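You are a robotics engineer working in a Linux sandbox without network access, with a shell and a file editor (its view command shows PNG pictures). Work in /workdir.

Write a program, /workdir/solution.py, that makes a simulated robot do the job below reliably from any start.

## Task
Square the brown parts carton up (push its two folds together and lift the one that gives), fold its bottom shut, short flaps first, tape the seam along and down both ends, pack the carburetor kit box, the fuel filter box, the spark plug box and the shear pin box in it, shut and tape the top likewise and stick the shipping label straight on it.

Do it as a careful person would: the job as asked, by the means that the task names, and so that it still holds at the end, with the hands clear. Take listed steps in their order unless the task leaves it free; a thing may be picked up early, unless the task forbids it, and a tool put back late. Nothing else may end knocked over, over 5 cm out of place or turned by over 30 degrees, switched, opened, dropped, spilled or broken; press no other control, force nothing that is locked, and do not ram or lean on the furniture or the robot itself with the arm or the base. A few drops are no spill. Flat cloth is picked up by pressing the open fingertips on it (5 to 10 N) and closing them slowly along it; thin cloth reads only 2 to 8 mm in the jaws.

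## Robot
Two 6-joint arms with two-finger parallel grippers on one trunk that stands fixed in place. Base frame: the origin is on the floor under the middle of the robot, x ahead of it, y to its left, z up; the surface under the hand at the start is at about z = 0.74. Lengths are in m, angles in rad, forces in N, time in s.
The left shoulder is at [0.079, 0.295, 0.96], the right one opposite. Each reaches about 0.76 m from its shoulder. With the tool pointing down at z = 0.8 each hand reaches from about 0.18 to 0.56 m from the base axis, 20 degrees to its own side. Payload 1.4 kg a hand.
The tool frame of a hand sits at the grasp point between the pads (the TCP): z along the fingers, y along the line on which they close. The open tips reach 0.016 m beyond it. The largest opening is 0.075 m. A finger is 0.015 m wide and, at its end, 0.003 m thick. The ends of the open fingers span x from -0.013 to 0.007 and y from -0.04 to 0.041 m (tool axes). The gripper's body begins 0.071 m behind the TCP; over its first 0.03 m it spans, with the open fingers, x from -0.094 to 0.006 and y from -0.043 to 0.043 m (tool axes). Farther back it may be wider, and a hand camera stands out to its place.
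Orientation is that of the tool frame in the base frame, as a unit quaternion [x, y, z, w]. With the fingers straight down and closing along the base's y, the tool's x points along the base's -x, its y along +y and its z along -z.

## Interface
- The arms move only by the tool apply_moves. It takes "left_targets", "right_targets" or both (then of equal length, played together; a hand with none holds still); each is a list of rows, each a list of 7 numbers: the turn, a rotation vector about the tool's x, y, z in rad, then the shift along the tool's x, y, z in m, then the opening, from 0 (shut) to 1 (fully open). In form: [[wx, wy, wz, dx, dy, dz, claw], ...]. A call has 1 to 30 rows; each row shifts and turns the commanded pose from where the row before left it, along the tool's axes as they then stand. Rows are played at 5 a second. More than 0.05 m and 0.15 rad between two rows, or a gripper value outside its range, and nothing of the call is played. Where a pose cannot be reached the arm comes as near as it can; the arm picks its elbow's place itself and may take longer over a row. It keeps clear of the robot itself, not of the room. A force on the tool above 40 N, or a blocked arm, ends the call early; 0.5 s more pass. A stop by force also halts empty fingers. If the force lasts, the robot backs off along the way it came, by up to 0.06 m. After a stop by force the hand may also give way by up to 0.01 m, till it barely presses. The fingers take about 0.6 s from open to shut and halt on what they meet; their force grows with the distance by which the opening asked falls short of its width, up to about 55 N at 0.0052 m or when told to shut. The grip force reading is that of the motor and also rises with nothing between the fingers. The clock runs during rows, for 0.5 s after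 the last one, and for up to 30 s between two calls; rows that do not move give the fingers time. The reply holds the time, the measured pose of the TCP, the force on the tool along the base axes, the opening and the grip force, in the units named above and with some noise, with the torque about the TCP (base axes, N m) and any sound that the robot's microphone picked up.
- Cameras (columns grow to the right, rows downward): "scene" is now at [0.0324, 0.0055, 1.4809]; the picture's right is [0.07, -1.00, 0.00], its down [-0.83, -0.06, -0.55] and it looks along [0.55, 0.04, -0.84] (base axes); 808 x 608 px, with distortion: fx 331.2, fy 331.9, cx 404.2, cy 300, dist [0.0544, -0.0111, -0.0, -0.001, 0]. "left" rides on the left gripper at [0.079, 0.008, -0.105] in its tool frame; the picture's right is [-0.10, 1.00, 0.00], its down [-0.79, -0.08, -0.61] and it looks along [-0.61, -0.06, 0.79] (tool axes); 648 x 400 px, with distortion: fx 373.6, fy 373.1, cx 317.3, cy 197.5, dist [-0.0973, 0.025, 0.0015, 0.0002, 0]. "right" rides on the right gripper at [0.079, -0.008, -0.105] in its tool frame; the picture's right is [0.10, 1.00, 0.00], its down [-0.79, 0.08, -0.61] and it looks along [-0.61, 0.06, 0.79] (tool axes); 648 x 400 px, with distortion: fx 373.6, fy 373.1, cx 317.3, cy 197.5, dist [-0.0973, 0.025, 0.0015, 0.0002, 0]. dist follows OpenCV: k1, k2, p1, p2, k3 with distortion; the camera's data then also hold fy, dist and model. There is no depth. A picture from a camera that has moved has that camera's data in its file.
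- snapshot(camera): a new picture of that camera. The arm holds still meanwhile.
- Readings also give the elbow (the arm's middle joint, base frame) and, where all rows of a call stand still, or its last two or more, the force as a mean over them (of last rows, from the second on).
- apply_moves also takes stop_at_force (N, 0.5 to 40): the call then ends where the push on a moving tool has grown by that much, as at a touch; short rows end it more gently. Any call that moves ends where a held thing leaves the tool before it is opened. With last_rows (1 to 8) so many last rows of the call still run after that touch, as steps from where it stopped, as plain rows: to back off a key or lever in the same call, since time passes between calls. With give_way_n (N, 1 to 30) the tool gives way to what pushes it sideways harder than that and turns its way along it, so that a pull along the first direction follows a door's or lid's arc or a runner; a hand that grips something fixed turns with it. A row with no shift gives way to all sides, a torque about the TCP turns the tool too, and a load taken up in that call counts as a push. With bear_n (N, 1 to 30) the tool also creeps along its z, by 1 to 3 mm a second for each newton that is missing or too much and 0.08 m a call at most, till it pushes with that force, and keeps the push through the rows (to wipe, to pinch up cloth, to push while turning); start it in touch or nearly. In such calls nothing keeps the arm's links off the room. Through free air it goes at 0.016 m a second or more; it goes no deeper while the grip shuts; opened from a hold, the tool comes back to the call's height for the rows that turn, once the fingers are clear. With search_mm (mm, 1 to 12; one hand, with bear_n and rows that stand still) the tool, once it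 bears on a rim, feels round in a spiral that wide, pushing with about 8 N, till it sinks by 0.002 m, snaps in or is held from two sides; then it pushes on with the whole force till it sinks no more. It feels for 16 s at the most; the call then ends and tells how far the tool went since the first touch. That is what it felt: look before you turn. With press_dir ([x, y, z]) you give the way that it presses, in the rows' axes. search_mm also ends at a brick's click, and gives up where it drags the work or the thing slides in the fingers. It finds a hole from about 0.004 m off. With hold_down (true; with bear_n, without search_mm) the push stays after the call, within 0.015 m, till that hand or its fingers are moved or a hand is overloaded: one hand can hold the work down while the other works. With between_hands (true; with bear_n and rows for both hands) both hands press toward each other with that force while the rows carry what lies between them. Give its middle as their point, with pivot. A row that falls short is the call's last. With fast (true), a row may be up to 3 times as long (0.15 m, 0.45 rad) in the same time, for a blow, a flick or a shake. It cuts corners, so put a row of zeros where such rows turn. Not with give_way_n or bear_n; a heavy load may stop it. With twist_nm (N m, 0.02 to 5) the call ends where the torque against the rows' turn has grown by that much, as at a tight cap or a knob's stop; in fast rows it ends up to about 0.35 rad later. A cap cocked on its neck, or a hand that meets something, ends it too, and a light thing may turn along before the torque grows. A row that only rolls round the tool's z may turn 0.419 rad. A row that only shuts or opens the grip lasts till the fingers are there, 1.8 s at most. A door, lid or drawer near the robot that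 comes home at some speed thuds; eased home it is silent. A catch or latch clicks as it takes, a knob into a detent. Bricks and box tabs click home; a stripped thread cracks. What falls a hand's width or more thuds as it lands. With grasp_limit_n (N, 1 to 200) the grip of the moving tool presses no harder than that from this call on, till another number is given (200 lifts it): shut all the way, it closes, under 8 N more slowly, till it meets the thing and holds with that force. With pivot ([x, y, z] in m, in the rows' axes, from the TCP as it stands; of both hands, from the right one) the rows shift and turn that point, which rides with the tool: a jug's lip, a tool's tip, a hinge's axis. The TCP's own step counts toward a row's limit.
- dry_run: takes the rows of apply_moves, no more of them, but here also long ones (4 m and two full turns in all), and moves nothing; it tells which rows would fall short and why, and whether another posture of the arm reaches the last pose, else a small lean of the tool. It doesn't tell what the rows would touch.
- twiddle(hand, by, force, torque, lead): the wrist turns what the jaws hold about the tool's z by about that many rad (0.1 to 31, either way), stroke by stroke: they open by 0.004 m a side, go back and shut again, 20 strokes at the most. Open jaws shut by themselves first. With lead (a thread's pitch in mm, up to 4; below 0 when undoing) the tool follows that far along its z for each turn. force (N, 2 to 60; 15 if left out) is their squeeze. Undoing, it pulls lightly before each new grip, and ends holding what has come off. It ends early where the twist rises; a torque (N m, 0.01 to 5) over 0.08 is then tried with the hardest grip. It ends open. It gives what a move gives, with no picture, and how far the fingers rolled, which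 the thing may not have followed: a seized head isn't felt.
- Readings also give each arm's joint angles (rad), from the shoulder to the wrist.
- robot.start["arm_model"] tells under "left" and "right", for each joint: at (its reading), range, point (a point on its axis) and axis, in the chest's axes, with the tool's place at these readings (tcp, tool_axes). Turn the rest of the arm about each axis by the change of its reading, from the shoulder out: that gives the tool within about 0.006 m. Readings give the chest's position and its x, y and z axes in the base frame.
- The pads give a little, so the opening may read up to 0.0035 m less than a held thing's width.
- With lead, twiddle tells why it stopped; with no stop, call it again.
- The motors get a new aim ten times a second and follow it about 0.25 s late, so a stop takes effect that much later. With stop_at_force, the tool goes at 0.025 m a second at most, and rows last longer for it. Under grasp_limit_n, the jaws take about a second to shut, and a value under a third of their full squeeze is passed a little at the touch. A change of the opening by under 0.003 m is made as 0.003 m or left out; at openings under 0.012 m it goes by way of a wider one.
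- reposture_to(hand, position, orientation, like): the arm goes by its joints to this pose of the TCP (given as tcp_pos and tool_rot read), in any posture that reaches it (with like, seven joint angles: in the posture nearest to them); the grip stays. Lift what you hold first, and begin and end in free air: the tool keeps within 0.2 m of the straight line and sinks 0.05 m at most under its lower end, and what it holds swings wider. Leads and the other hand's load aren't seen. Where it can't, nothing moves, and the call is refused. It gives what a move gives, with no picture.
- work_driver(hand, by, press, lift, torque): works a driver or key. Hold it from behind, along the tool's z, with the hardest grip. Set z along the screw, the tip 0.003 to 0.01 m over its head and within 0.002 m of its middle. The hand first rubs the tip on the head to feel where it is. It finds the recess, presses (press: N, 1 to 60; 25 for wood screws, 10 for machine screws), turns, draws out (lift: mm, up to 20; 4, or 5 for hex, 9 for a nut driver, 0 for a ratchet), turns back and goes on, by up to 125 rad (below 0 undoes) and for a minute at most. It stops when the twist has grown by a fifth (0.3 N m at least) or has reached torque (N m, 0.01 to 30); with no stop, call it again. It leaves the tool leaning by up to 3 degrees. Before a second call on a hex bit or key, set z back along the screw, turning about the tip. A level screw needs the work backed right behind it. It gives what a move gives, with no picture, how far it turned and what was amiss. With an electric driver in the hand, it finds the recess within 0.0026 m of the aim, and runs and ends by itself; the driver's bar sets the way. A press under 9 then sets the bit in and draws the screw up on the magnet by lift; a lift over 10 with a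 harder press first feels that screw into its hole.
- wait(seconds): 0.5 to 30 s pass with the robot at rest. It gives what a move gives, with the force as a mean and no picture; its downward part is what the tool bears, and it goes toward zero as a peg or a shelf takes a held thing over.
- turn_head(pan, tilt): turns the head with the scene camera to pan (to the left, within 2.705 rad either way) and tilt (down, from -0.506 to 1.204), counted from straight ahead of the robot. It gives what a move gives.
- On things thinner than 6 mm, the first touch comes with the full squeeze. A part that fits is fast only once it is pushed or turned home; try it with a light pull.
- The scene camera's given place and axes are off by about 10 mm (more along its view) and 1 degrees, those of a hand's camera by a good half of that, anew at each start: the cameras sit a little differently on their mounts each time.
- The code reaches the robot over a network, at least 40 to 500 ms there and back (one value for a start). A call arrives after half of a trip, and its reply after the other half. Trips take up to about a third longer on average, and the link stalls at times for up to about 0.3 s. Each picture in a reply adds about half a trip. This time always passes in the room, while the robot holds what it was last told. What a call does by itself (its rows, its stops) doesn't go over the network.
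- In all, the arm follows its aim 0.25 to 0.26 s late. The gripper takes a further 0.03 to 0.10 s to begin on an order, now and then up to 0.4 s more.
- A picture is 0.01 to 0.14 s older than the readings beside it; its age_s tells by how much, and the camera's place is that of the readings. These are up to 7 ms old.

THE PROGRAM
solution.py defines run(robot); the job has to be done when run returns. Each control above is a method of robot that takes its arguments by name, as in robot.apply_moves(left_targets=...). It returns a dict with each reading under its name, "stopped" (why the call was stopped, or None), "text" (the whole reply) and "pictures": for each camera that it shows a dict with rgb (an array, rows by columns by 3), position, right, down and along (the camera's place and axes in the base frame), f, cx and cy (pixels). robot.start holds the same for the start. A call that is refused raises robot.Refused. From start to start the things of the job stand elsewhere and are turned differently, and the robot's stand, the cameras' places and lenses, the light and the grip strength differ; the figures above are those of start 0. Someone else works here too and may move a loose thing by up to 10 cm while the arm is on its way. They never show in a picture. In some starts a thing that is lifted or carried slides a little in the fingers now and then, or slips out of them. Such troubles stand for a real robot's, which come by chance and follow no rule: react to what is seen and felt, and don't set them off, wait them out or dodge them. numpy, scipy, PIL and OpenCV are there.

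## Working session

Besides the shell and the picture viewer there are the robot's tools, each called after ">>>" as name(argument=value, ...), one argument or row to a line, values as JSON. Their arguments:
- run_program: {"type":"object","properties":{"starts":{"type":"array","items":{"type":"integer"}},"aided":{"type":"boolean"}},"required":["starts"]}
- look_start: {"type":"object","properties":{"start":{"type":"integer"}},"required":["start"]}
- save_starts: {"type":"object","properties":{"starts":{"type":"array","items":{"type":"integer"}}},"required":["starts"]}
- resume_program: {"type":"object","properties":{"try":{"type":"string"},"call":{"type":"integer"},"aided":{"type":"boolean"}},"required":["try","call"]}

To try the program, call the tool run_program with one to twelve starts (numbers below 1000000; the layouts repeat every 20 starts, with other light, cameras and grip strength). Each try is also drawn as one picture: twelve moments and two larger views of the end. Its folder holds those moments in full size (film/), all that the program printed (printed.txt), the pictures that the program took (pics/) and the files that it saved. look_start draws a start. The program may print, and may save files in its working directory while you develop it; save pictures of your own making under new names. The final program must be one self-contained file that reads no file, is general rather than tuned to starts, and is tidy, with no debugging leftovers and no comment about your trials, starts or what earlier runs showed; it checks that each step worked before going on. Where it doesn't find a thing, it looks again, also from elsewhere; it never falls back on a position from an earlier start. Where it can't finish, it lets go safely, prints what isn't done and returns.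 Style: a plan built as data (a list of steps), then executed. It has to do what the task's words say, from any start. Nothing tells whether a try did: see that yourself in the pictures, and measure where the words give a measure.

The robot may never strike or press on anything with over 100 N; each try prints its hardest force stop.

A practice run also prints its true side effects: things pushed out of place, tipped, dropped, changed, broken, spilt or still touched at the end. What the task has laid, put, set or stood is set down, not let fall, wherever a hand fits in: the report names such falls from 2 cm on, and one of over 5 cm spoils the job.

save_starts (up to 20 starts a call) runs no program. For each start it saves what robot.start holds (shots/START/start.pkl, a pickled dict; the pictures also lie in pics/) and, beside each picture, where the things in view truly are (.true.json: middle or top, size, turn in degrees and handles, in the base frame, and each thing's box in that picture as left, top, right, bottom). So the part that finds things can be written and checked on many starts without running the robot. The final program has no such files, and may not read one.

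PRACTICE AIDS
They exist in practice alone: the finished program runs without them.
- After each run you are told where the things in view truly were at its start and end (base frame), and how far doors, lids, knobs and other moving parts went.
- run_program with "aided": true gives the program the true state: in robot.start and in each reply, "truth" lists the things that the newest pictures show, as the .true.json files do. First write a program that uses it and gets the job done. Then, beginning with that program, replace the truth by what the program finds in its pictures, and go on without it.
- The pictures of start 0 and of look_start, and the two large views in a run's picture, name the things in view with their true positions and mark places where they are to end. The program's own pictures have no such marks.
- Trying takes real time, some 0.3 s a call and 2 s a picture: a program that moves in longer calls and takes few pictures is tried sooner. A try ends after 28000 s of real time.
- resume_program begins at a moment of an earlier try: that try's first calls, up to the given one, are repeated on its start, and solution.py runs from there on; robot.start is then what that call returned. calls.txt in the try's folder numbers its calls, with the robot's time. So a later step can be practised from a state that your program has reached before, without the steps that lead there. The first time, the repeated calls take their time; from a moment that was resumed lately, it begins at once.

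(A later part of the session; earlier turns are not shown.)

```bash
cd /workdir; cat src/10_geometry.py src/20_arm.py src/30_camera.py
```

```text
"""Square a flat carton, shut and tape its bottom, pack four boxes, shut and tape its top, label it.

The job is the list PLAN at the end of this file. Lengths are in m, forces in N and angles in
degrees, except for joint angles, which are in rad. All places are in the robot's base frame.
"""
import math
import re
from collections import Counter
from dataclasses import astuple, dataclass, field, replace
from functools import partial

import cv2
import numpy as np
from scipy.linalg import block_diag
from scipy.ndimage import binary_dilation, binary_erosion, binary_fill_holes
from scipy.optimize import minimize
from scipy.spatial.transform import Rotation


class Trouble(Exception):
    """A step did not go as it should."""


# ---------------------------------------------------------------------------------------------
# Geometry
# ---------------------------------------------------------------------------------------------

X, Y, Z = np.eye(3)
NOTHING = np.zeros(3)
TABLE = .74


def vec(*values):
    return np.array(values, float)


def size(v):
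    return float(np.linalg.norm(v))


def unit(v):
    return v / size(v)


def sin(angle):
    return math.sin(math.radians(angle))


def cos(angle):
    return math.cos(math.radians(angle))


def atan(y, x):
    return math.degrees(math.atan2(y, x))


def heading(v):
    return atan(v[1], v[0])


def level(angle):
    """The level direction with this heading."""
    return vec(cos(angle), sin(angle), 0)


def nearest(angle, target, period=360):
    """The angle that is equivalent to this one and nearest to the target."""
    return (angle - target + period / 2) % period - period / 2 + target


def at_height(point, z):
    return vec(point[0], point[1], z)


def from_rotvec(w):
    return cv2.Rodrigues(np.asarray(w, float))[0]


def to_rotvec(matrix):
    return Rotation.from_matrix(matrix).as_rotvec()


def spin(axis, angle):
    return from_rotvec(axis * math.radians(angle))


def blend(first, second, share):
    """The orientation part way from the first to the second."""
    return first @ from_rotvec(to_rotvec(first.T @ second) * share)


def frame(z, x):
    """Axes with this z, and with x as near to the given one as it can be."""
    z = unit(z)
    x = unit(x - z * (x @ z))
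    return np.c_[x, np.cross(z, x), z]


def tool(bearing, tilt, roll=0):
    """A hand that leans from straight down toward a bearing; at roll 0 its camera is behind."""
    return spin(Z, bearing) @ spin(Y, -tilt) @ frame(-Z, -X) @ spin(Z, roll)


def tool_along(value, table):
    """The hand for a value between those of a table {value: (bearing, tilt, roll)}."""
    return tool(*[np.interp(value, list(table), column) for column in zip(*table.values())])


@dataclass
class Block:
    """A cuboid."""
    middle: np.ndarray
    axes: np.ndarray
    half: np.ndarray

    def corners(self):
        signs = np.array([(i, j, k) for i in (-1, 1) for j in (-1, 1) for k in (-1, 1)])
        return self.middle + (signs * self.half) @ self.axes.T

    def grown(self, margin):
        return replace(self, half=self.half + margin)

    def gap(self, balls):
        """The least distance to balls, which are rows of x, y, z and radius."""
        beyond = np.abs((balls[:, :3] - self.middle) @ self.axes) - self.half
        outside = np.linalg.norm(np.maximum(beyond, 0), axis=1)
        return float((outside + np.minimum(beyond.max(1), 0) - balls[:, 3]).min())

    def inset(self, points):
        """How far points lie within the outline of an upright block, as seen from above."""
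        return float((self.half - np.abs((points - self.middle) @ self.axes))[..., :2].min())

    def floor_gap(self, other):
        """The distance between the outlines of two upright blocks, as seen from above."""
        a, b = self.corners(), other.corners()
        sides = np.c_[self.axes[:, :2], other.axes[:, :2]]
        a, b = a @ sides, b @ sides
        return float(np.maximum(a.min(0) - b.max(0), b.min(0) - a.max(0)).max())


def upright(place, bearing, length, width, height, foot=TABLE):
    return Block(at_height(place, foot + height / 2), spin(Z, bearing), vec(length, width, height) / 2)


def ball_row(start, end, radius, count):
    return np.c_[np.linspace(start, end, count), np.full(count, radius)]


def ball_gap(a, b):
    return float((np.linalg.norm(a[:, None, :3] - b[None, :, :3], axis=2) - a[:, None, 3] - b[:, 3]).min())


# ---------------------------------------------------------------------------------------------
# The arms
# ---------------------------------------------------------------------------------------------

LOW = vec(-2.583, -1.536, .3, -1.536, .035, -2.059)
HIGH = vec(3.019, 2.059, 3.054, 1.536, 3.107, 2.059)
STIFFNESS = vec(80, 80, 80, 10, 10, 10)      # N m / rad, of the motors
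FLEX = vec(.001, .0012, .0003, .013, .009, .013)   # rad / N m, behind the motors
MOST_YIELD = .088       # a hand that stays much farther behind its command counts as blocked
FLANGE = np.array([[0., 0, 1], [0, 1, 0], [-1, 0, 0]])
WIDEST = .075
TIP = vec(0, 0, .016)
FINGER_BALLS = 14
BASE_PLATE = Block(vec(0, 0, .835), np.eye(3), vec(.16, .44, .015))


def chain(side, q):
    """The TCP, the tool's axes, and a point on and the axis of each joint (side 1 is left)."""
    axes = (-side * Z, Y, Y, Y, side * Z, -side * X)
    zeros = (0, 0, math.pi / 2, 0, math.pi / 2, 0)
    links = ((.02, 0, 0), (0, 0, .264), (.245, 0, .06), (.074, 0, 0), (0, 0, 0), (.1663, 0, -.044))
    point, turn, points, hinges = vec(.06, side * .3, .96), np.eye(3), [], []
    for angle, axis, zero, link in zip(q, axes, zeros, links):
        points.append(point)
        hinges.append(turn @ axis)
        turn = turn @ from_rotvec(axis * (angle - zero))
        point = point + turn @ link
    return point, turn @ FLANGE, np.array(points), np.array(hinges)


def solve_joints(side, point, turn):
    """The joints for a pose, regardless of their ranges. Beyond its reach the arm is stretched."""
    wrist = point - turn @ vec(.044, 0, .1663) - vec(.06, side * .3, .96)
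    swing = math.atan2(wrist[1], wrist[0])
    hand = from_rotvec(-swing * Z) @ turn @ FLANGE.T
    sway, pitch = math.asin(np.clip(hand[1, 0], -1, 1)), math.atan2(-hand[2, 0], hand[0, 0])
    rest = from_rotvec(-sway * Z) @ from_rotvec(-pitch * Y) @ hand
    out = math.hypot(wrist[0], wrist[1]) - .02 - .074 * math.cos(pitch)
    up = wrist[2] + .074 * math.sin(pitch)
    upper, fore = .264, math.hypot(.245, .06)
    span = (out ** 2 + up ** 2 - upper ** 2 - fore ** 2) / (2 * upper * fore)
    bend = math.acos(np.clip(span, -1, 1))
    shoulder = math.atan2(out, up) - math.atan2(fore * math.sin(bend), upper + fore * math.cos(bend))
    elbow = bend + math.atan2(.06, .245)
    nod = nearest(pitch - shoulder - elbow + math.pi / 2, 0, 2 * math.pi)
    return vec(-side * swing, shoulder, elbow - max(0, span - 1), nod, math.pi / 2 + side * sway,
               -side * math.atan2(rest[2, 1], rest[1, 1]))


def leeway(q):
    """How far the joints are from the ends of their ranges."""
    return float(min((q - LOW).min(), (HIGH - q).min()))


def weight_torque(side, q):
    """What the arm's own weight exerts on each joint."""
    point, turn, joints, hinges = chain(side, q)
    masses = ((1., (joints[1] + joints[2]) / 2), (.9, (joints[2] + joints[3]) / 2),
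              (.4, (joints[3] + joints[4]) / 2), (.35, joints[4]), (.55, point - turn @ vec(.04, 0, .09)))
    torque = np.zeros(6)
    for n, (mass, middle) in enumerate(masses, 2):
        torque[:n] += (np.cross(middle - joints[:n], -9.81 * mass * Z) * hinges[:n]).sum(1)
    return torque


def hand_balls(opening):
    """Balls that fill a hand, in the tool frame; those of the fingers come first."""
    finger = ((0, .003, .009, .007), (-.008, .005, -.006, .011), (-.004, .007, -.026, .011),
              (-.026, .008, -.026, .014), (-.008, .011, -.05, .015), (-.04, .011, -.048, .016),
              (-.076, .012, -.055, .017))
    balls = [(x, s * (opening / 2 + y), z, r) for x, y, z, r in finger for s in (-1, 1)]
    balls += [(x, y, -.086, .024) for x in (-.072, -.016) for y in (-.022, .022)]
    balls += [(-.044, 0, -.115, .032), (-.044, 0, -.155, .032), (.02, 0, -.108, .011),
              (.055, 0, -.12, .011), (.088, 0, -.12, .019)]
    return np.array(balls)


def arm_balls(side, q, opening, load=None):
    """Balls that fill an arm and its load. The last seven are the upper arm."""
    point, turn, joints, hinges = chain(side, q)
    hand = np.r_[hand_balls(opening), load.balls] if load else hand_balls(opening)
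    motor = side * hinges[4]
    crook = joints[2] - np.cross(hinges[2], unit(joints[3] - joints[2])) * .055
    return np.r_[np.c_[point + hand[:, :3] @ turn.T, hand[:, 3]],
                 ball_row(joints[4], joints[4] + motor * .055, .032, 3),
                 ball_row(joints[3], joints[4] + motor * .04, .032, 3),
                 ball_row(joints[3], crook, .036, 8), ball_row(joints[2], joints[1], .042, 7)]


def body_gap(balls):
    """How much nearer an arm may come to the robot's base plate, the arms' feet and the head's mast."""
    lower = balls[:-7]
    feet = np.c_[lower[:, 0] - .06, np.abs(lower[:, 1]) - .3, np.maximum(lower[:, 2] - .96, 0)]
    return min(BASE_PLATE.gap(lower) - .011, (np.linalg.norm(feet, axis=1) - lower[:, 3]).min() - .068,
               (np.hypot(balls[:, 0] + .04, balls[:, 1]) - balls[:, 3]).min() - .036)


@dataclass
class Load:
    """What a hand holds, in the tool frame: balls that fill it, its weight and where that acts."""
    balls: np.ndarray
    weight: float = 0.
    balance: np.ndarray = field(default_factory=TIP.copy)


@dataclass
class Goal:
    """The tool's point `at` is to rest at `place` and exert `push` there, bearing its load or not."""
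    place: np.ndarray
    turn: np.ndarray
    grip: float = None
    push: np.ndarray = field(default_factory=NOTHING.copy)
    at: np.ndarray = field(default_factory=TIP.copy)
    bearing_load: bool = True

    def joints(self, side):
        return solve_joints(side, self.place - self.turn @ self.at, self.turn)

    def shifted(self, step, **changes):
        return replace(self, place=self.place + step, **changes)


class Arm:
    """One arm: its readings, its commanded pose, and how both differ from where it truly is."""

    def __init__(self, name, side):
        self.name, self.side = name, side
        self.offset, self.flex = np.zeros(6), FLEX.copy()
        self.reading = self.opening = self.aim = None
        self.grip = 1.
        self.aim_known = True
        self.load = None
        self.put_back = None   # a function that sets down what the hand holds

    def read(self, reply):
        self.reading = np.delete(reply[self.name + '_joint angles'], 2)
        self.opening = reply[self.name + '_opening']

    def relax(self, reply):
        """Take the measured pose as the commanded one, as the robot does at a stop."""
        self.aim = (np.array(reply[self.name + '_tcp_pos']),
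                    Rotation.from_quat(reply[self.name + '_tool_rot']).as_matrix())

    def aim_joints(self):
        return solve_joints(self.side, *self.aim)

    def torque(self):
        return STIFFNESS * (self.aim_joints() - self.reading)

    def joints(self):
        return self.reading + self.offset + self.flex * (weight_torque(self.side, self.reading) - self.torque())

    def turn(self):
        return chain(self.side, self.joints())[1]

    def point(self, at=TIP):
        point, turn = chain(self.side, self.joints())[:2]
        return point + turn @ at

    def here(self, at=TIP, **changes):
        return Goal(self.point(at), self.turn(), at=at, **changes)

    def balls(self, q=None):
        return arm_balls(self.side, self.joints() if q is None else q, self.opening, self.load)

    def comfort(self, goal, blocks=()):
        """The least of the joints' leeway at a goal and ten times the arm's clearance there."""
        q, opening = goal.joints(self.side), WIDEST * (self.grip if goal.grip is None else goal.grip)
        balls, asked = arm_balls(self.side, q, opening), self.asked(q, goal)
        above = (balls[FINGER_BALLS:, 2] - balls[FINGER_BALLS:, 3]).min() - TABLE
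        beside = body_gap(arm_balls(self.side, asked, opening)) + .012
        return min(leeway(q), leeway(asked) + .1, 10 * min(above, beside, *(block.gap(balls) for block in blocks)))

    def ease(self, goal, wanted=.2):
        """The goal, with the hand leaned outward as far as it takes to give the joints some leeway."""
        if leeway(goal.joints(self.side)) >= wanted:
            return goal
        outward = tool(heading(goal.place - vec(.06, self.side * .3, 0)), 70)[:, 2]
        axis = unit(np.cross(goal.turn[:, 2], outward))
        leaned = [replace(goal, turn=spin(axis, angle) @ goal.turn) for angle in range(0, 42, 2)]
        return max(leaned, key=lambda each: min(wanted, leeway(each.joints(self.side))))

    def asked(self, q, goal=None):
        """The joints to ask for, so that the soft arm rests at q with its load and exerts a goal's force."""
        point, turn, joints, hinges = chain(self.side, q)
        torque = np.cross(hinges, goal.place - joints) @ goal.push if goal else np.zeros(6)
        if self.load and (not goal or goal.bearing_load):
            torque += np.cross(hinges, point + turn @ self.load.balance - joints) @ Z * self.load.weight
        if torque.any():
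            torque = torque / max(1, size(chain(self.side, q + torque / STIFFNESS)[0] - point) / MOST_YIELD)
        return q - self.offset - self.flex * (weight_torque(self.side, q) - torque) + torque / STIFFNESS

    def command(self, goal):
        """The joints to ask for a goal, within what the robot allows."""
        q = self.ease(goal, .04).joints(self.side)
        if leeway(q) < -.15:
            raise Trouble(f'the {self.name} hand cannot reach there')
        q = self.asked(q, goal)
        if goal.push.any() and size(goal.place - self.point(goal.at)) < .025:
            lead = size(chain(self.side, q)[0] - chain(self.side, self.reading)[0])
            q = self.reading + (q - self.reading) / max(1, lead / (MOST_YIELD + .004))
        return np.clip(q, LOW + .005, HIGH - .005)


# ---------------------------------------------------------------------------------------------
# Cameras, and their calibration together with the arms
# ---------------------------------------------------------------------------------------------

class View:
    """An undistorted picture, with the camera's pose as it was read and as it truly was."""

    def __init__(self, picture, arm=None):
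        self.focus, self.middle = vec(picture['f'], picture['fy']), vec(picture['cx'], picture['cy'])
        lens = np.r_[np.c_[np.diag(self.focus), self.middle], [Z]]
        straight = cv2.initUndistortRectifyMap(lens, np.array(picture['dist'], float), None, lens,
                                               picture['rgb'].shape[1::-1], cv2.CV_32FC1)
        self.rgb = cv2.remap(picture['rgb'], *straight, cv2.INTER_CUBIC)
        self.robot = np.zeros((0, 4))
        self.told = np.array(picture['position']), np.c_[picture['right'], picture['down'], picture['along']]
        self.place, self.axes = self.told
        self.side = arm.side if arm else 0
        if arm:
            self.reading = arm.reading
            self.strain = weight_torque(arm.side, arm.reading) - arm.torque()
            self.hand = chain(arm.side, arm.reading)[:2]

    def pose(self, errors):
        """The true pose, given the mount's shift and turn and the joints' offsets and flex."""
        place, axes = self.told
        if self.side:
            point, turn = chain(self.side, self.reading + errors[6:12] + errors[12:18] * self.strain)[:2]
            change = turn @ self.hand[1].T
            place, axes = point + change @ (place - self.hand[0]), change @ axes
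        return place + axes @ errors[:3], axes @ from_rotvec(errors[3:6])

    def pixels(self, points):
        local = (np.reshape(points, (-1, 3)) - self.place) @ self.axes
        return local[:, :2] / np.maximum(local[:, 2:], .02) * self.focus + self.middle

    def slopes(self, pixels):
        return (np.reshape(pixels, (-1, 2)) - self.middle) / self.focus

    def on_level(self, pixels, z):
        """Where the rays of these pixels meet the level plane at height z."""
        slopes = self.slopes(pixels)
        rays = np.c_[slopes, np.ones(len(slopes))] @ self.axes.T
        return self.place + rays * (z - self.place[2]) / np.minimum(rays[:, 2:], -.01)


def features(view):
    grey = cv2.cvtColor(view.rgb, cv2.COLOR_RGB2GRAY)
    keys, looks = cv2.SIFT_create(1500, contrastThreshold=.02).detectAndCompute(grey, None)
    if len(keys) < 10:
        return np.zeros((0, 2)), np.zeros((0, 128), np.float32)
    return view.slopes(np.array([key.pt for key in keys]) - .25), np.sqrt(looks / looks.sum(1, keepdims=True))


def matches(first, second):
    """Index pairs of the features that two pictures share."""
    (slopes_a, looks_a), (slopes_b, looks_b) = first, second
    if min(len(looks_a), len(looks_b)) < 10:
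        return []
    unlike = 1 - looks_a @ looks_b.T
    rows, best = np.arange(len(unlike)), unlike.argmin(1)
    two = np.partition(unlike, 1, axis=1)
    moved = np.linalg.norm(slopes_a - slopes_b[best], axis=1) > .007
    rows = rows[(unlike.argmin(0)[best] == rows) & (two[:, 0] < .6 * two[:, 1]) & moved]
    if len(rows) < 10:
        return []
    _, fits = cv2.findEssentialMat(slopes_a[rows], slopes_b[best[rows]], np.eye(3), cv2.RANSAC, .999, .003)
    if fits is None or fits.sum() < 10:
        return []
    rows = rows[fits.ravel() > 0]
    return list(zip(rows, best[rows]))


def sightings(views):
    """Marks that show in several views: for each sighting its mark, its view and its slopes."""
    found = [features(view) for view in views]
    parent = {}

    def root(key):
        while parent.setdefault(key, key) != key:
            parent[key] = key = parent[parent[key]]
        return key

    for i in range(len(views)):
        for j in range(i):
            for a, b in matches(found[i], found[j]):
                parent[root((i, *found[i][0][a]))] = root((j, *found[j][0][b]))
    tracks = {}
    for key in list(parent):
        tracks.setdefault(root(key), []).append(key)
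    tracks = [track for track in tracks.values() if len({key[0] for key in track}) == len(track) > 2]
    if len(tracks) < 40:
        raise Trouble('the cameras see too little in common')
    table = np.array([(n, *key) for n, track in enumerate(tracks) for key in track])
    return table[:, 0].astype(int), table[:, 1].astype(int), table[:, 2:]


class Calibration:
    """Bundle adjustment of the cameras' mounts and of the joints' offsets and flex."""
    PART = {0: slice(0, 6), 1: slice(6, 24), -1: slice(24, 42)}
    HAND = np.r_[.004, .004, .006, [.007] * 3, .015, .01, .01, .025, .035, .04, FLEX * .2]
    SPREAD = np.r_[.007, .007, .012, [.013] * 3, HAND, HAND]
    USUAL = np.r_[np.zeros(18), FLEX, np.zeros(12), FLEX]
    JITTER = {0: [.0002] * 3 + [.001] * 3, 1: [.0005] * 3 + [.002] * 3, -1: [.0005] * 3 + [.002] * 3}

    def __init__(self, views):
        self.views = views
        self.mark, self.view, self.slopes = sightings(views)
        self.spread = np.concatenate([self.SPREAD] + [self.JITTER[view.side] for view in views])
        self.usual = np.r_[self.USUAL, np.zeros(6 * len(views))]
        self.errors = self.usual.copy()
        places, axes, _ = self.cameras()
        rays = np.einsum('kij,kj->ki', axes[self.view], np.c_[self.slopes, np.ones(len(self.slopes))])
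        across = np.eye(3) - rays[:, :, None] * rays[:, None, :] / (rays ** 2).sum(1)[:, None, None]
        pull = self.per_mark(np.einsum('kij,kj->ki', across, places[self.view])) + 1e-4 * vec(.7, 0, .8)
        self.points = np.linalg.solve(self.per_mark(across) + 1e-4 * np.eye(3), pull[..., None])[..., 0]
        self.adjust(40, 20, 10, 5, 3, 2, 1.5, 1, 1, 1)

    def per_mark(self, values):
        sums = np.zeros((self.mark.max() + 1, *values.shape[1:]))
        np.add.at(sums, self.mark, values)
        return sums

    def cameras(self):
        """All camera poses, and how they change with the errors."""
        places, axes, change = [], [], np.zeros((len(self.views), 6, len(self.errors)))
        for k, view in enumerate(self.views):
            part, own = self.PART[view.side], slice(42 + 6 * k, 48 + 6 * k)
            place, turn = view.pose(self.errors[part])
            for j, nudge in enumerate(np.eye(part.stop - part.start) * 1e-5, part.start):
                nudged = view.pose(self.errors[part] + nudge)
                twist = nudged[1] @ turn.T
                change[k, :, j] = np.r_[nudged[0] - place, twist[2, 1], twist[0, 2], twist[1, 0]] / 1e-5
            change[k, :, own] = np.eye(6)
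            places.append(place + self.errors[own][:3])
            axes.append(from_rotvec(self.errors[own][3:]) @ turn)
        return np.array(places), np.array(axes), change.reshape(-1, len(self.errors))

    def adjust(self, *tolerances):
        """One robust Gauss-Newton step for each tolerance, in pixels."""
        count = len(self.views)
        for tolerance in tolerances:
            places, axes, change = self.cameras()
            axes = axes[self.view]
            for settle in (True, True, False):
                rays = self.points[self.mark] - places[self.view]
                local = np.einsum('kj,kji->ki', rays, axes)
                depth = np.maximum(local[:, 2:], .05)
                miss = 370 * (self.slopes - local[:, :2] / depth)
                self.miss = np.linalg.norm(miss, axis=1)
                trust = (depth[:, 0] > .17) / (tolerance + self.miss ** 2 / tolerance) ** 2
                by_point = (axes.transpose(0, 2, 1)[:, :2] - (local[:, :2] / depth)[:, :, None]
                            * axes[:, None, :, 2]) * 370 / depth[:, :, None]
                firm = self.per_mark(np.einsum('k,kai,kaj->kij', trust, by_point, by_point)) + 100 * np.eye(3)
                pull = self.per_mark(np.einsum('k,kai,ka->ki', trust, by_point, miss))
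                give = np.linalg.inv(firm)
                if settle:
                    self.points += np.einsum('nij,nj->ni', give, pull)
            by_camera = np.concatenate([-by_point, np.cross(by_point, rays[:, None, :])], 2)
            own, force = np.zeros((count, 6, 6)), np.zeros((count, 6))
            np.add.at(own, self.view, np.einsum('k,kai,kaj->kij', trust, by_camera, by_camera))
            np.add.at(force, self.view, np.einsum('k,kai,ka->ki', trust, by_camera, miss))
            link = np.zeros((count, 6, len(self.points), 3))
            link[self.view, :, self.mark] = np.einsum('k,kai,kaj->kij', trust, by_camera, by_point)
            passed = np.einsum('vinj,njk->vink', link, give, optimize=True).reshape(6 * count, -1)
            link = link.reshape(6 * count, -1)
            self.normal = change.T @ (block_diag(*own) - passed @ link.T) @ change + np.diag(self.spread ** -2)
            step = np.linalg.solve(self.normal, change.T @ (force.ravel() - passed @ pull.ravel())
                                   - (self.errors - self.usual) / self.spread ** 2)
            self.errors += step
            self.points += np.einsum('nij,nj->ni', give, pull - (link.T @ (change @ step)).reshape(-1, 3))

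    def sure_marks(self):
        """Which marks were seen well from both a hand and elsewhere."""
        from_hand = np.array([view.side != 0 for view in self.views])[self.view]
        return self.per_mark((self.miss < 1) * from_hand * 1.) >= 3

    def result(self):
        return {side: self.errors[part].copy() for side, part in self.PART.items()}
```

```bash
cd /workdir; cat src/40_body.py src/60_job.py src/90_plan.py; cat dev/harness.py
```

```text
# ---------------------------------------------------------------------------------------------
# Moving and looking
# ---------------------------------------------------------------------------------------------

class Body:
    """The robot, commanded in true places."""

    def __init__(self, robot):
        self.robot = robot
        self.left, self.right = self.arms = Arm('left', 1), Arm('right', -1)
        self.errors = {side: Calibration.USUAL[part] for side, part in Calibration.PART.items()}
        self.heard = ''
        for arm in self.arms:
            arm.read(robot.start)
            arm.relax(robot.start)

    def call(self, name, **arguments):
        try:
            reply = getattr(self.robot, name)(**arguments)
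        except self.robot.Refused as refusal:
            raise Trouble(f'the robot refused a move ({refusal})') from refusal
        if 'left_tcp_pos' in reply:
            for arm in self.arms:
                arm.read(reply)
        self.heard += ''.join(line for line in reply['text'].splitlines() if 'heard' in line)
        return reply

    def other(self, arm):
        return self.right if arm is self.left else self.left

    def wait(self, seconds):
        self.call('wait', seconds=seconds)

    def calibrate(self, errors):
        self.errors = errors
        for arm in self.arms:
            arm.offset, arm.flex = errors[arm.side][6:12], errors[arm.side][12:18]

    def look(self, arm=None):
        """A picture from the head, or from a hand."""
        camera = arm.name if arm else 'scene'
        view = View(self.call('snapshot', camera=camera)['pictures'][camera], arm)
        view.place, view.axes = view.pose(self.errors[view.side])
        view.robot = np.concatenate([each.balls()[:FINGER_BALLS if each is arm else None] for each in self.arms])
        return view

    def play(self, tracks, **options):
        """Send {arm: [(TCP, axes, grip), ...]} as rows."""
        count = max(map(len, tracks.values()))
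        tracks = {arm: [(*arm.aim, arm.grip), *track, *track[-1:] * (count - len(track))] for arm, track in tracks.items()}
        for start in range(0, count, 30):
            parts = {arm: track[start:start + 31] for arm, track in tracks.items()}
            reply = self.call('apply_moves', **options, **{arm.name + '_targets': as_rows(part) for arm, part in parts.items()})
            shortfalls = re.findall(r'(left|right) hand out of reach.*row (\d+).*short by ([\d.]+) m', reply['text'])
            for arm, part in parts.items():
                row = min((int(row) for _, row, _ in shortfalls), default=len(part) - 1)
                (old_point, old_turn, _), (point, turn, arm.grip) = part[row - 1:row + 1]
                short = sum(float(short) for name, _, short in shortfalls if name == arm.name)
                share = max(0, 1 - short / max(1e-6, size(point - old_point)))
                arm.aim = old_point + (point - old_point) * share, blend(old_turn, turn, share)
                if reply['stopped']:
                    arm.relax(reply)
                if reply['stopped'] or shortfalls:
                    arm.aim_known = False
            if reply['stopped']:
                raise Trouble(f'a move ended early ({reply["stopped"]})')
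            if shortfalls and any(size(track[-1][0] - arm.aim[0]) > .015 for arm, track in tracks.items()):
                raise Trouble(f'the {shortfalls[0][0]} hand falls short of its goal')
            if shortfalls:
                break

    def reset_aim(self, arm):
        """In free air, give a hand its commanded pose anew, as it is only roughly known after a stop."""
        if not arm.aim_known:
            self.call('reposture_to', hand=arm.name, position=arm.aim[0].tolist(),
                      orientation=Rotation.from_matrix(arm.aim[1]).as_quat().tolist(),
                      like=np.insert(arm.aim_joints(), 2, 0).tolist())
            arm.aim_known = True

    def move(self, goals, step=.03, swing=.12, **options):
        """Take the hands along straight lines through {arm: [goal, ...]}, in step with each other."""
        tracks = {arm: [(*arm.aim, arm.grip)] for arm in goals}
        for k in range(max(map(len, goals.values()))):
            ends, rows = {}, 1
            for arm, track in tracks.items():
                goal = goals[arm][min(k, len(goals[arm]) - 1)]
                point, turn = chain(arm.side, arm.command(goal))[:2]
                ends[arm] = point, turn, track[-1][2] if goal.grip is None else goal.grip
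                rows = max(rows, math.ceil(size(point - track[-1][0]) / step),
                           math.ceil(size(to_rotvec(track[-1][1].T @ turn)) / swing))
            for arm, (point, turn, grip) in ends.items():
                old_point, old_turn, _ = tracks[arm][-1]
                tracks[arm] += [(old_point + (point - old_point) * share, blend(old_turn, turn, share), grip)
                                for share in np.arange(1, rows + 1) / rows]
        self.play({arm: track[1:] for arm, track in tracks.items()}, **options)

    def go(self, arm, *goals, **options):
        self.move({arm: list(goals)}, **options)

    def set_grip(self, arm, grip, **options):
        self.play({arm: [(*arm.aim, grip)] * 3}, **options)

    def release(self, arm, grip):
        arm.load = arm.put_back = None
        self.set_grip(arm, grip)

    def travel(self, arm, goal, blocks=(), step=.04):
        """Take a hand through free air to a goal, by its joints and clear of everything."""
        end = arm.command(arm.ease(goal))
        grip = arm.grip if goal.grip is None else goal.grip
        route = find_route(arm, arm.aim_joints(), end, self.other(arm).balls(), blocks)
        track = []
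        for a, b in zip(route, route[1:]):
            for rows in range(1, 200):
                poses = [chain(arm.side, q)[:2] for q in np.linspace(a, b, rows + 1)]
                if all(size(p[0] - q[0]) < step and np.trace(p[1].T @ q[1]) > 1 + 2 * math.cos(3.5 * step)
                       for p, q in zip(poses, poses[1:])):
                    break
            track += [(*pose, grip) for pose in poses[1:]]
        self.play({arm: track})

    def creep(self, arm, *goals):
        """Go from goal to goal and make up for the joints' friction; returns what that adds."""
        trim = NOTHING
        for goal in goals:
            self.go(arm, goal.shifted(trim), step=.01)
            miss = goal.place - arm.point(goal.at)
            trim = (trim + .5 * miss).clip(-.012, .012)
            note('miss', miss)  #DEV
        return trim


def as_rows(track):
    return [[*map(float, to_rotvec(old_turn.T @ turn)), *map(float, (point - old_point) @ old_turn), float(grip)]
            for (old_point, old_turn, _), (point, turn, grip) in zip(track, track[1:])]


def clearance(balls, other, blocks):
    """How far an arm is from the table, the robot, the other arm and the blocks."""
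    return min((balls[:, 2] - balls[:, 3]).min() - TABLE, body_gap(balls) + .015, ball_gap(balls, other) - .015,
               *(block.gap(balls) for block in blocks), 1)


def find_route(arm, start, end, other, blocks):
    """Joints to ask for, from start to end, so that the arm keeps clear, or as clear as at the two ends."""
    def room(q):
        return clearance(arm.balls(2 * q - arm.asked(q)), other, blocks)

    ends = [(q, room(q)) for q in (start, end)]

    def shortfall(route):
        worst = 0
        for a, b in zip(route, route[1:]):
            for q in np.linspace(a, b, 3 + int(np.abs(b - a).max() / .08))[1:]:
                needed = min(.03, *(gap + .08 * max(0, np.abs(q - near).max() - .1) - .003 for near, gap in ends))
                worst = max(worst, needed - room(q))
                if worst > best[0]:
                    return worst
        return worst

    def lifted(q, rise):
        point, turn = chain(arm.side, q)[:2]
        return np.clip(solve_joints(arm.side, point + Z * rise, turn), LOW + .03, HIGH - .03)

    routes = [[start, end]]
    for rise in (.05, .1, .16, .23):
        routes += [[start, lifted((start + end) / 2, rise), end], [start, lifted(start, rise), end],
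                   [start, lifted(end, rise), end], [start, lifted(start, rise), lifted(end, rise), end]]
    chance = np.random.default_rng(0)
    for _ in range(60):
        via = np.clip(lifted((start + end) / 2, .12) + chance.normal(0, .35, 6), LOW + .1, HIGH - .1)
        routes.append([start, lifted(start, .07), via, lifted(end, .07), end])
    best = (.02, None)
    for route in routes:
        best = min(best, (shortfall(route), route), key=lambda pair: pair[0])
        if best[0] <= 0:
            break
    if best[1] is None:
        raise Trouble(f'the {arm.name} hand finds no free way')
    return best[1]


# ---------------------------------------------------------------------------------------------
# The scene
# ---------------------------------------------------------------------------------------------

PARK = {side: Goal(vec(.26, side * .5, 1.03), tool(side * 30, 25), 1) for side in (1, -1)}
SURVEY = [(.24, -.26, .92, 80, 65, 95), (.48, -.28, .97, 50, 15, -50), (.41, -.12, .94, 10, 60, -110),
          (.38, -.36, .94, 10, 70, -20), (.37, -.17, .92, 10, 70, 15), (.28, .10, .91, 15, 70, 55),
          (.42, -.04, .95, -35, 70, -60), (.49, -.01, 1.04, 85, 60, 85)]
LOOKOUTS = [(0, 1.), (-.5, 1.15), (.5, 1.15), (-.9, 1.15), (.9, 1.15)]      # the head's pan and tilt
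UNSEEN = [upright(vec(.55, 0), 0, .6, 1.4, .09), upright(vec(.75, 0), 0, .3, 1.4, .4)]
POSES = {'working': (vec(.41, -.04, TABLE), -29), 'turning': (vec(.42, 0, TABLE), 0), 'labelling': (vec(.44, .04, TABLE), 10)}


class Job:
    """What is known about the things on the table."""

    def __init__(self, body):
        self.body = body
        self.flat, self.carton = FlatCarton(), None
        self.gun, self.label, self.boxes = Gun(), Label(), boxes()
        self.gun_home = self.gun_spot = self.label_grip = self.leaflet = self.table = self.view = None
        self.poses = POSES          # the carton's places and bearings
        self.clutter = False        # the brown pixels of the leaflet, as the head sees it

    def blocks(self, *without):
        """Blocks that fill the things which a hand must keep clear of."""
        things = [self.carton or self.flat, self.gun, *(box for box in self.boxes if not box.packed)]
        blocks = [thing.block() for thing in things if thing.place is not None and thing not in without]
        if self.label.place is not None and self.label not in without:
            blocks += [self.label.feeder(), self.label.block()]
        return blocks + [self.leaflet or UNSEEN[1]]

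    def travel(self, arm, goal, *without):
        self.body.travel(arm, goal, self.blocks(*without))

    def park(self, *arms):
        for arm in arms or self.body.arms:
            if size(arm.point() - PARK[arm.side].place) > .02:
                self.travel(arm, PARK[arm.side])
            self.body.reset_aim(arm)

    def find(self, *things):
        """Find things with the head's camera; if need be, to the sides and past a stretched arm."""
        body, missing = self.body, list(things)
        for attempt, (pan, tilt) in enumerate(LOOKOUTS):
            if attempt:
                body.call('turn_head', pan=pan, tilt=tilt)
            if abs(pan) > .5:
                arm = body.left if pan > 0 else body.right
                self.travel(arm, Goal(vec(.56, arm.side * .27, 1.1), tool(0, 70)))
            view = self.view = body.look()
            if abs(pan) > .5:
                self.park(arm)
            for thing in list(missing):
                fit = thing.find(view, [self.gun.block()] if thing in self.boxes and self.gun.place is not None else [])
                note('find', thing.name, fit and (thing.place, float(thing.bearing), round(fit.quality * 100), round(fit.seen * 100)))  #DEV
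                if fit:
                    missing.remove(thing)
            if not missing:
                break
        if attempt:
            body.call('turn_head', pan=0, tilt=1.)
        if missing:
            raise Trouble(f'the {missing[0].name} is not to be seen')

    def confirm(self, thing):
        """Look past the waiting hands whether a thing is still where it was just found."""
        view, before, now = self.body.look(), replace(thing), replace(thing)
        self.view.robot = np.r_[self.view.robot, view.robot]    # so that both pictures lack the same parts
        seen = before.find(self.view) and now.find(view)
        note('confirm', thing.name, seen and now.middle - before.middle)  #DEV
        if seen and size(now.middle - before.middle) > .015:
            raise Trouble(f'the {thing.name} has been moved')

    def see_carton(self, flaps=None):
        """Find the standing carton, whose flaps should be at these angles."""
        carton = self.carton
        if flaps is not None:
            carton.flaps = np.array(flaps, float)
        self.view = self.body.look()
        fit = carton.find(self.view, [self.gun.block()] if not self.body.right.load else [], self.clutter)
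        note('carton', carton.place[:2], float(carton.bearing), float(carton.shear), carton.flaps, round(fit.quality * 100), DEV.carton_error(carton))  #DEV
        if fit.quality < .85:
            raise Trouble('the carton does not stand as it should')
        return carton


def poses_beside(label, right):
    """The carton's poses, moved left as far as the gun and the right hand need to clear the label's feeder."""
    def shifted(name, room, turn=0):
        place, bearing = POSES[name]
        poses = [(place + Y * shift, bearing + turn * shift) for shift in np.arange(0, .061, .01)]
        return max(poses, key=lambda pose: min(.03, room(*pose)))

    def gun_room(place, bearing):
        zones = upright(place, bearing, .24, .17, .1), upright(place + level(bearing) * .13, bearing, .1, .07, .1)
        return min(zone.floor_gap(label.feeder()) for zone in zones)

    def hand_room(height, pitch, place, bearing):
        hand = arm_balls(right.side, palm(right, at_height(place, height), bearing, pitch).joints(right.side), WIDEST)
        return min(label.feeder().gap(hand), label.block().gap(hand)) - .005

    return {'working': shifted('working', gun_room, 40), 'turning': shifted('turning', partial(hand_room, .8, -17)),
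            'labelling': shifted('labelling', partial(hand_room, .82, 16))}


def survey(job):
    """Look round with all cameras, calibrate them and the arms, and find everything."""
    body, views = job.body, []
    for arm in body.arms:
        body.travel(arm, PARK[arm.side], UNSEEN)
    for pan, tilt in ((.4, .9), (-.4, .9), (0, .7), (0, 1.)):
        body.call('turn_head', pan=pan, tilt=tilt)
        views.append(body.look())
    for arm in body.arms:
        for x, y, z, bearing, tilt, roll in SURVEY:
            flip = -arm.side
            body.travel(arm, Goal(vec(x, flip * y, z), tool(flip * bearing, tilt, flip * roll)), UNSEEN)
            body.wait(.5)
            views.append(body.look(arm))
        body.travel(arm, PARK[arm.side], UNSEEN)
    calibration = Calibration(views)
    body.calibrate(calibration.result())
    job.leaflet = find_leaflet(calibration.points[calibration.sure_marks()])
    job.find(job.gun, job.flat, job.label, *job.boxes)
    job.poses = poses_beside(job.label, body.right)
    view, flat = body.look(), job.flat.block()
    brown = (tinted(view, BROWN) > 0) & ~hidden(view, [flat.grown(.015)])
    job.table = find_table(view, [block.grown(.01) for block in job.blocks()[:-1]])
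    note('table', job.table.middle - job.table.axes[:, 0] * .375, heading(job.table.axes[:, 0]))  #DEV
    job.clutter = binary_dilation(brown & hidden(view, [job.leaflet or UNSEEN[1]]))


# ---------------------------------------------------------------------------------------------
# The plan
# ---------------------------------------------------------------------------------------------

@dataclass
class Step:
    """After trouble in a step, the job is taken up again `back` steps earlier."""
    what: str
    do: callable
    arguments: tuple = ()
    back: int = 0


def shutting(end, *bends):
    return [Step(f'fold the short {end} flaps', fold_short_flaps, (bends,)),
            Step(f'fold the long {end} flaps', fold_long_flaps, back=1)]


def taping(end):
    return [Step(f'take the tape gun for the {end}', take_gun), Step(f'tape the {end}', tape, back=1),
            Step(f'lay the gun down and check the {end} tape', put_gun, back=2)]


PLAN = [
    Step('look round', survey),
    Step('move the boxes out of the way', clear_work_area),
    Step('raise a flap of the flat carton', raise_flap),
    Step('take the carton by that flap', pinch_flap, back=1),
    Step('square the carton', unfold, back=2),
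    Step('stand it bottom up', stand_up, back=3),
    *shutting('bottom', 140, 140),
    Step('turn the tape gun round', turn_gun),
    *taping('bottom'),
    Step('bring the carton to the middle', shift_carton, ('turning',)),
    Step('tip it on its end', quarter_turn, (1,)),
    Step('tip it upright', quarter_turn, (2,)),
    Step('bring it back for packing', shift_carton, ('working',)),
    Step('spread the near top flap', spread_near_flap),
    *[Step(f'pack the {box.name}', pack, (number,)) for number, box in enumerate(boxes())],
    *shutting('top', 128, 138),
    *taping('top'),
    Step('put the tape gun back', return_gun),
    Step('turn the carton for the label', shift_carton, ('labelling',)),
    Step('take the label', take_label),
    Step('lay the label on the carton', lay_label, back=1),
    Step('press the label on', press_label),
]
ATTEMPTS = 4


def withdraw(job, arm):
    """Stop pushing and lift a hand off the work."""
    if arm.load and arm.opening < .01:
        arm.load = arm.put_back = None
    here = arm.here()
    lifted = [arm.ease(here.shifted(Z * rise), .1) for rise in (.03, .08)]
    job.body.go(arm, here, *[goal for goal in lifted if leeway(goal.joints(arm.side)) > 0], step=.02)
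    job.body.reset_aim(arm)


def set_aside(job, arm):
    if arm.put_back:
        arm.put_back()
    job.park(arm)


def let_go(job):
    """Set down what the hands hold and take them out of the way; tells whether that worked."""
    for _ in range(ATTEMPTS):
        troubles = []
        for action in (withdraw, set_aside):
            for arm in sorted(job.body.arms, key=lambda arm: bool(arm.put_back)):
                try:
                    action(job, arm)
                except Trouble as trouble:
                    troubles.append(trouble)
                    print(f'While letting go: {trouble}.')
        if not troubles:
            return True
    return False


def carry_out(job, number, troubles):
    """Do a step; returns the number of the next one, or None if the job cannot go on."""
    step = PLAN[number]
    try:
        step.do(job, *step.arguments)
        return number + 1
    except Trouble as trouble:
        print(f'Trying to {step.what}: {trouble}.')
        DEV.trouble(trouble)  #DEV
    troubles[number] += 1
    if let_go(job) and troubles[number] < ATTEMPTS:
        return number - step.back
    print('Not done:', '; '.join(step.what for step in PLAN[number:]) + '.')
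    return None


def run(robot):
    job, troubles, number = Job(Body(robot)), Counter(), 0
    while number is not None and number < len(PLAN):
        number = carry_out(job, number, troubles)
    if number is not None:
        print('The carton is packed, taped and labelled.')
"""dev runner: logs every call, saves views with truth, checkpoints before each step"""
import sys,os,pickle,time,traceback,glob,shutil
import numpy as np, cv2
np.set_printoptions(precision=3,suppress=True,linewidth=200)
sys.path.insert(0,'/workdir/build')
import core as C
I=lambda v:','.join(str(int(round(x))) for x in v)
class S: n=0; truth={}; fresh={}; f=None; job=None; step=''; raw=[]; t=0
def log(*a): print(*a,file=S.f,flush=True)
def fmt(x):
    if isinstance(x,(tuple,list)): return '('+' '.join(map(fmt,x))+')'
    if isinstance(x,np.ndarray): return '['+(I(x.ravel()*1e3) if abs(x).max()<1.3 else ','.join(f'{v:.1f}' for v in x.ravel()))+']'
    if isinstance(x,float): return f'{x*1e3:.0f}m' if abs(x)<1 else f'{x:.1f}'
    return str(x)
def note(*a): log('    '+' '.join(map(fmt,a)))
def cstr(T):
    out=[]
    for n,t in T.items():
        if n=='carton':
            c=np.array(t['centre'])
            if 'carton back wall' in T: c=(c+T['carton back wall']['centre'])/2
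            out.append(f"C[{I(c*1e3)}]y{t['yaw']:.0f}t{t['tilt']}")
        elif 'now' in t and abs(t['now'])>1.5 and 'back wall' not in n and 'right wall' not in n: out.append(f"{''.join(w[0] for w in n.split()[1:])}{t['now']:.0f}")
    return ' '.join(sorted(out))
def take(r):
    if r.get('truth') is not None:
        S.fresh={t['name'].replace('brown parts ',''):t for t in r['truth']}; S.truth.update(S.fresh)
    S.t=r.get('t',S.t)
def true_carton(c,T=None):
    T=T or S.truth; f=np.array(T['carton']['centre']); m=(f+T['carton back wall']['centre'])/2
    c.place=C.at_height(m,.74)
    if c.quarters!=1: c.bearing=float(C.nearest(T['carton']['yaw'],-25,180))
    c.shear=T['carton left wall']['now']-90
    names=['right bottom','left bottom','front bottom','back bottom'] if c.quarters==0 else ['left top','right top','front top','back top']
    c.flaps=np.array([T[f'carton {n} flap']['now'] for n in names],float)
    return c
S.true_carton=true_carton
def carton_error(c):
    try: t=true_carton(C.replace(c)); return 'err',(c.place-t.place)[:2],round(c.bearing-t.bearing),'true',I(t.flaps)
    except Exception: return '?'
S.carton_error=carton_error
def gun_pose(arm,hold):
    t=S.fresh.get('red tape gun')
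    if not t: return None
    h=np.array(t['handles'][0]); d=np.array(t['centre'])-h; G=arm.turn()@hold.turn.T
    w=C.unit(G[:,2]-C.unit(d)*(G[:,2]@C.unit(d))); Gt=C.frame(w,d)@C.frame(C.Z,C.vec(.0937,.0177,0)).T
    return h+Gt@C.Gun.ROLLER,G
def gun_error(arm,hold):
    p=gun_pose(arm,hold); return p and (p[0]-arm.point(hold.own(C.Gun.ROLLER)))@p[1]
def true_roller(run):
    p=gun_pose(run.body.right,C.TAPING_GRIP); c=true_carton(C.replace(run.carton))
    return p and (p[0]-c.point(0,0,0))@C.spin(C.Z,c.bearing)
S.gun_error,S.true_roller=gun_error,true_roller
def box_error(b):
    t=S.truth[b.name]; return (b.place-t['centre'])[:2],round(C.nearest(b.bearing-t['yaw'],0,180))
def box_in_hand(a,b):
    t=S.truth[b.name]; return (np.array(t['centre'])-a.point())@a.turn(),'tilt',t.get('tilt'),'z',t['centre'][2],'' if b.name in S.fresh else 'stale'
def packed(job):
    c=true_carton(C.replace(job.carton)); out=[]
    for b in job.boxes:
        t=S.truth[b.name]
        if b.packed: out.append(f"{b.name[:2]} {I((np.array(t['centre'])-c.place)@C.spin(C.Z,c.bearing)*1e3-C.Z*(7.4+500*b.measures[2]))} y{C.nearest(t['yaw']-c.bearing,0,180):.0f} t{t.get('tilt')}"+('' if b.name in S.fresh else '?'))
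    return '; '.join(out)
S.box_error,S.box_in_hand,S.packed=box_error,box_in_hand,packed
def label(job):
    t=S.truth['shipping label']; c=true_carton(C.replace(job.carton))
    return 'true',(np.array(t['centre'])-c.point(0,0,0))@C.spin(C.Z,c.bearing),round(C.nearest(t['yaw']+90-c.bearing,0,180)),t.get('tilt'),'' if 'shipping label' in S.fresh else 'stale'
S.label=label
def auto(robot):
    """the checkpoint that a resumed run starts from"""
    r=robot.start; start=os.getcwd().rsplit('_',1)[1]; best=None
    if 't' in r and r['t']<.01: return None
    for f in glob.glob(f'/workdir/runs/*_{start}/marks.txt'):
        for l in open(f):
            ck,*v=l.split(); v=np.array(v,float); d=abs(v[0]-r['t'])*.002+np.abs(v[1:]-np.r_[r['left_tcp_pos'],r['right_tcp_pos']]).sum()
            if best is None or d<=best[0]: best=d,os.path.dirname(f)+'/'+ck
    return best[1]
def gaps(body,a):
    j=S.job; b=a.balls(); out=[]
    if j is None or any(x.place is None for x in (j.label,j.gun,*j.boxes)): return
    things={'leaflet':j.leaflet}
    if 'label' not in S.step or 'turn' in S.step: things.update(feeder=j.label.feeder(),label=j.label.block())
    if 'gun' not in S.step and 'tape' not in S.step: things['gun']=j.gun.block()
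    if 'box' not in S.step: things.update({x.name[:4]:x.block() for x in j.boxes if not x.packed})
    g={n:x.gap(b) for n,x in things.items() if x is not None}
    g['body']=C.body_gap(C.arm_balls(a.side,C.solve_joints(a.side,*a.aim),a.opening))+.004; g['LR']=C.ball_gap(b,body.other(a).balls())
    out=[f'{n}{v*1e3:.0f}' for n,v in g.items() if v<.008]
    if out: log('    GAP',a.name[0],*out)
def patch():
    call,look=C.Body.call,C.Body.look
    def mycall(s,name,**kw):
        S.n+=1; r=call(s,name,**kw); take(r)
        if name=='snapshot': return r
        arms=[a for a in s.arms if a.name+'_targets' in kw]
        std=('t:','left_','right_','chest','head pan','left joints allow','right joints allow','stops so far','stopped in')
        extra=' / '.join(l for l in r['text'].split('\n') if not l.startswith(std))
        def aim(a):
            p,R=a.aim
            for row in kw[a.name+'_targets']: p,R=p+R@row[3:6],R@C.from_rotvec(row[:3])
            return p,R
        old={a:a.aim for a in arms}
        for a in arms: a.aim=aim(a)
        log(f'#{S.n}',*([name] if not arms else []),*[f"{a.name[0].upper()} {I(a.point()*1e3)} e{I((np.array(r[a.name+'_tcp_pos'])-a.aim[0])*1e3)} o{a.opening*1e3:.0f}" for a in arms],(r['stopped'] or '')[:90],extra[:160],'|',cstr(S.fresh))
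        for a in arms: gaps(s,a)
        for a in arms: a.aim=old[a]
        return r
    def mylook(s,arm=None,*a,**k):
        v=look(s,arm,*a,**k); name=arm.name if arm else 'scene'; log(f'#{S.n} look {name} |',cstr(S.fresh))
        v.n=S.n; d=dict(v.__dict__); d['rgb']=cv2.imencode('.png',v.rgb)[1]
        pickle.dump(dict(view=d,truth=dict(S.fresh),all=dict(S.truth),step=S.step,errors=s.errors),open(f'v{S.n:03d}_{name}.pkl','wb'))
        return v
    C.Body.call,C.Body.look,C.note=mycall,mylook,note; C.DEV=S
def load_view(f):
    d=pickle.load(open(f,'rb')); v=C.View.__new__(C.View); v.__dict__.update(d['view']); v.rgb=cv2.imdecode(v.rgb,1); v.truth=d['truth']; v.all=d['all']; v.step=d['step']; v.errors=d['errors']; return v
def trouble(e):
    log('TROUBLE',S.k,repr(e)[:230]); log('  @',' < '.join(f'{f.name}:{f.lineno}' for f in traceback.extract_tb(e.__traceback__)[::-1][:5]))
    try: S.job.body.look()
    except Exception: pass
    if S.strict: raise RuntimeError('stop at trouble')
S.trouble=trouble
def run(robot,resume=None,stop=None,plan=None,after=None,strict=False,first=None):
    """resume: checkpoint file; stop: index of the first step that is not run"""
    C.print=lambda *a:log('  print:',' '.join(a)[:120])
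    S.f=open('log.txt','a'); patch(); take(robot.start); k=0; S.strict=strict
    if plan: C.PLAN=plan
    shutil.copy('/workdir/build/core.py','core_used.py')
    resume=resume or auto(robot)
    if resume:
        job,k,S.n,T=pickle.load(open(resume,'rb')); S.truth={**T,**S.truth}; job.body.robot=robot
        for n,x in vars(C.Job(job.body)).items(): vars(job).setdefault(n,x)
        for a in job.body.arms:
            for n,x in vars(C.Arm(a.name,a.side)).items(): vars(a).setdefault(n,x)
            if isinstance(a.load,np.ndarray): a.load=C.TAPING_GRIP.load()
        old=[a.point() for a in job.body.arms]
        if 'left_tcp_pos' in robot.start:
            for a in job.body.arms: a.read(robot.start)
        log('resumed',resume,S.n,[I((a.point()-p)*1e3) for a,p in zip(job.body.arms,old)],'|',cstr(S.fresh))
    else: job=C.Job(C.Body(robot))
    if first is not None: k=first
    S.job=job; t0=time.time(); end='done'; troubles=C.Counter(); fresh=True
    while True:
        if not fresh: r=job.body.call('wait',seconds=.5); print(f'ck{k:02d}_{S.n}.pkl',r['t'],*r['left_tcp_pos'],*r['right_tcp_pos'],file=open('marks.txt','a'))
        fresh=False; job.view=None; job.body.robot=None; pickle.dump((job,k,S.n,S.truth),open(f'ck{k:02d}_{S.n}.pkl','wb')); job.body.robot=robot
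        if k==len(C.PLAN) or (stop is not None and k>=stop): break
        S.k=k; S.step=C.PLAN[k].what; log(f'== {k} {S.step} (call {S.n}, t {S.t:.0f})')
        try: k=C.carry_out(job,k,troubles)
        except Exception as e:
            end=f'FAIL {k} {e!r}'; log(end); log('  @',' < '.join(f'{f.name}:{f.lineno}' for f in traceback.extract_tb(e.__traceback__)[::-1][:5])); break
        if k is None: end=f'FAIL {S.k}'; break
    try:
        if after and end=='done': after(job)
    except Exception as e: end=f'FAIL after: {e!r}'; log(end); log('  @',' < '.join(f'{f.name}:{f.lineno}' for f in traceback.extract_tb(e.__traceback__)[::-1][:5]))
    try: job.body.look(); job.body.call('turn_head',pan=2.6,tilt=-.5)
    except Exception: pass
    log('END',end,f't {S.t:.0f} real {time.time()-t0:.0f}')
```

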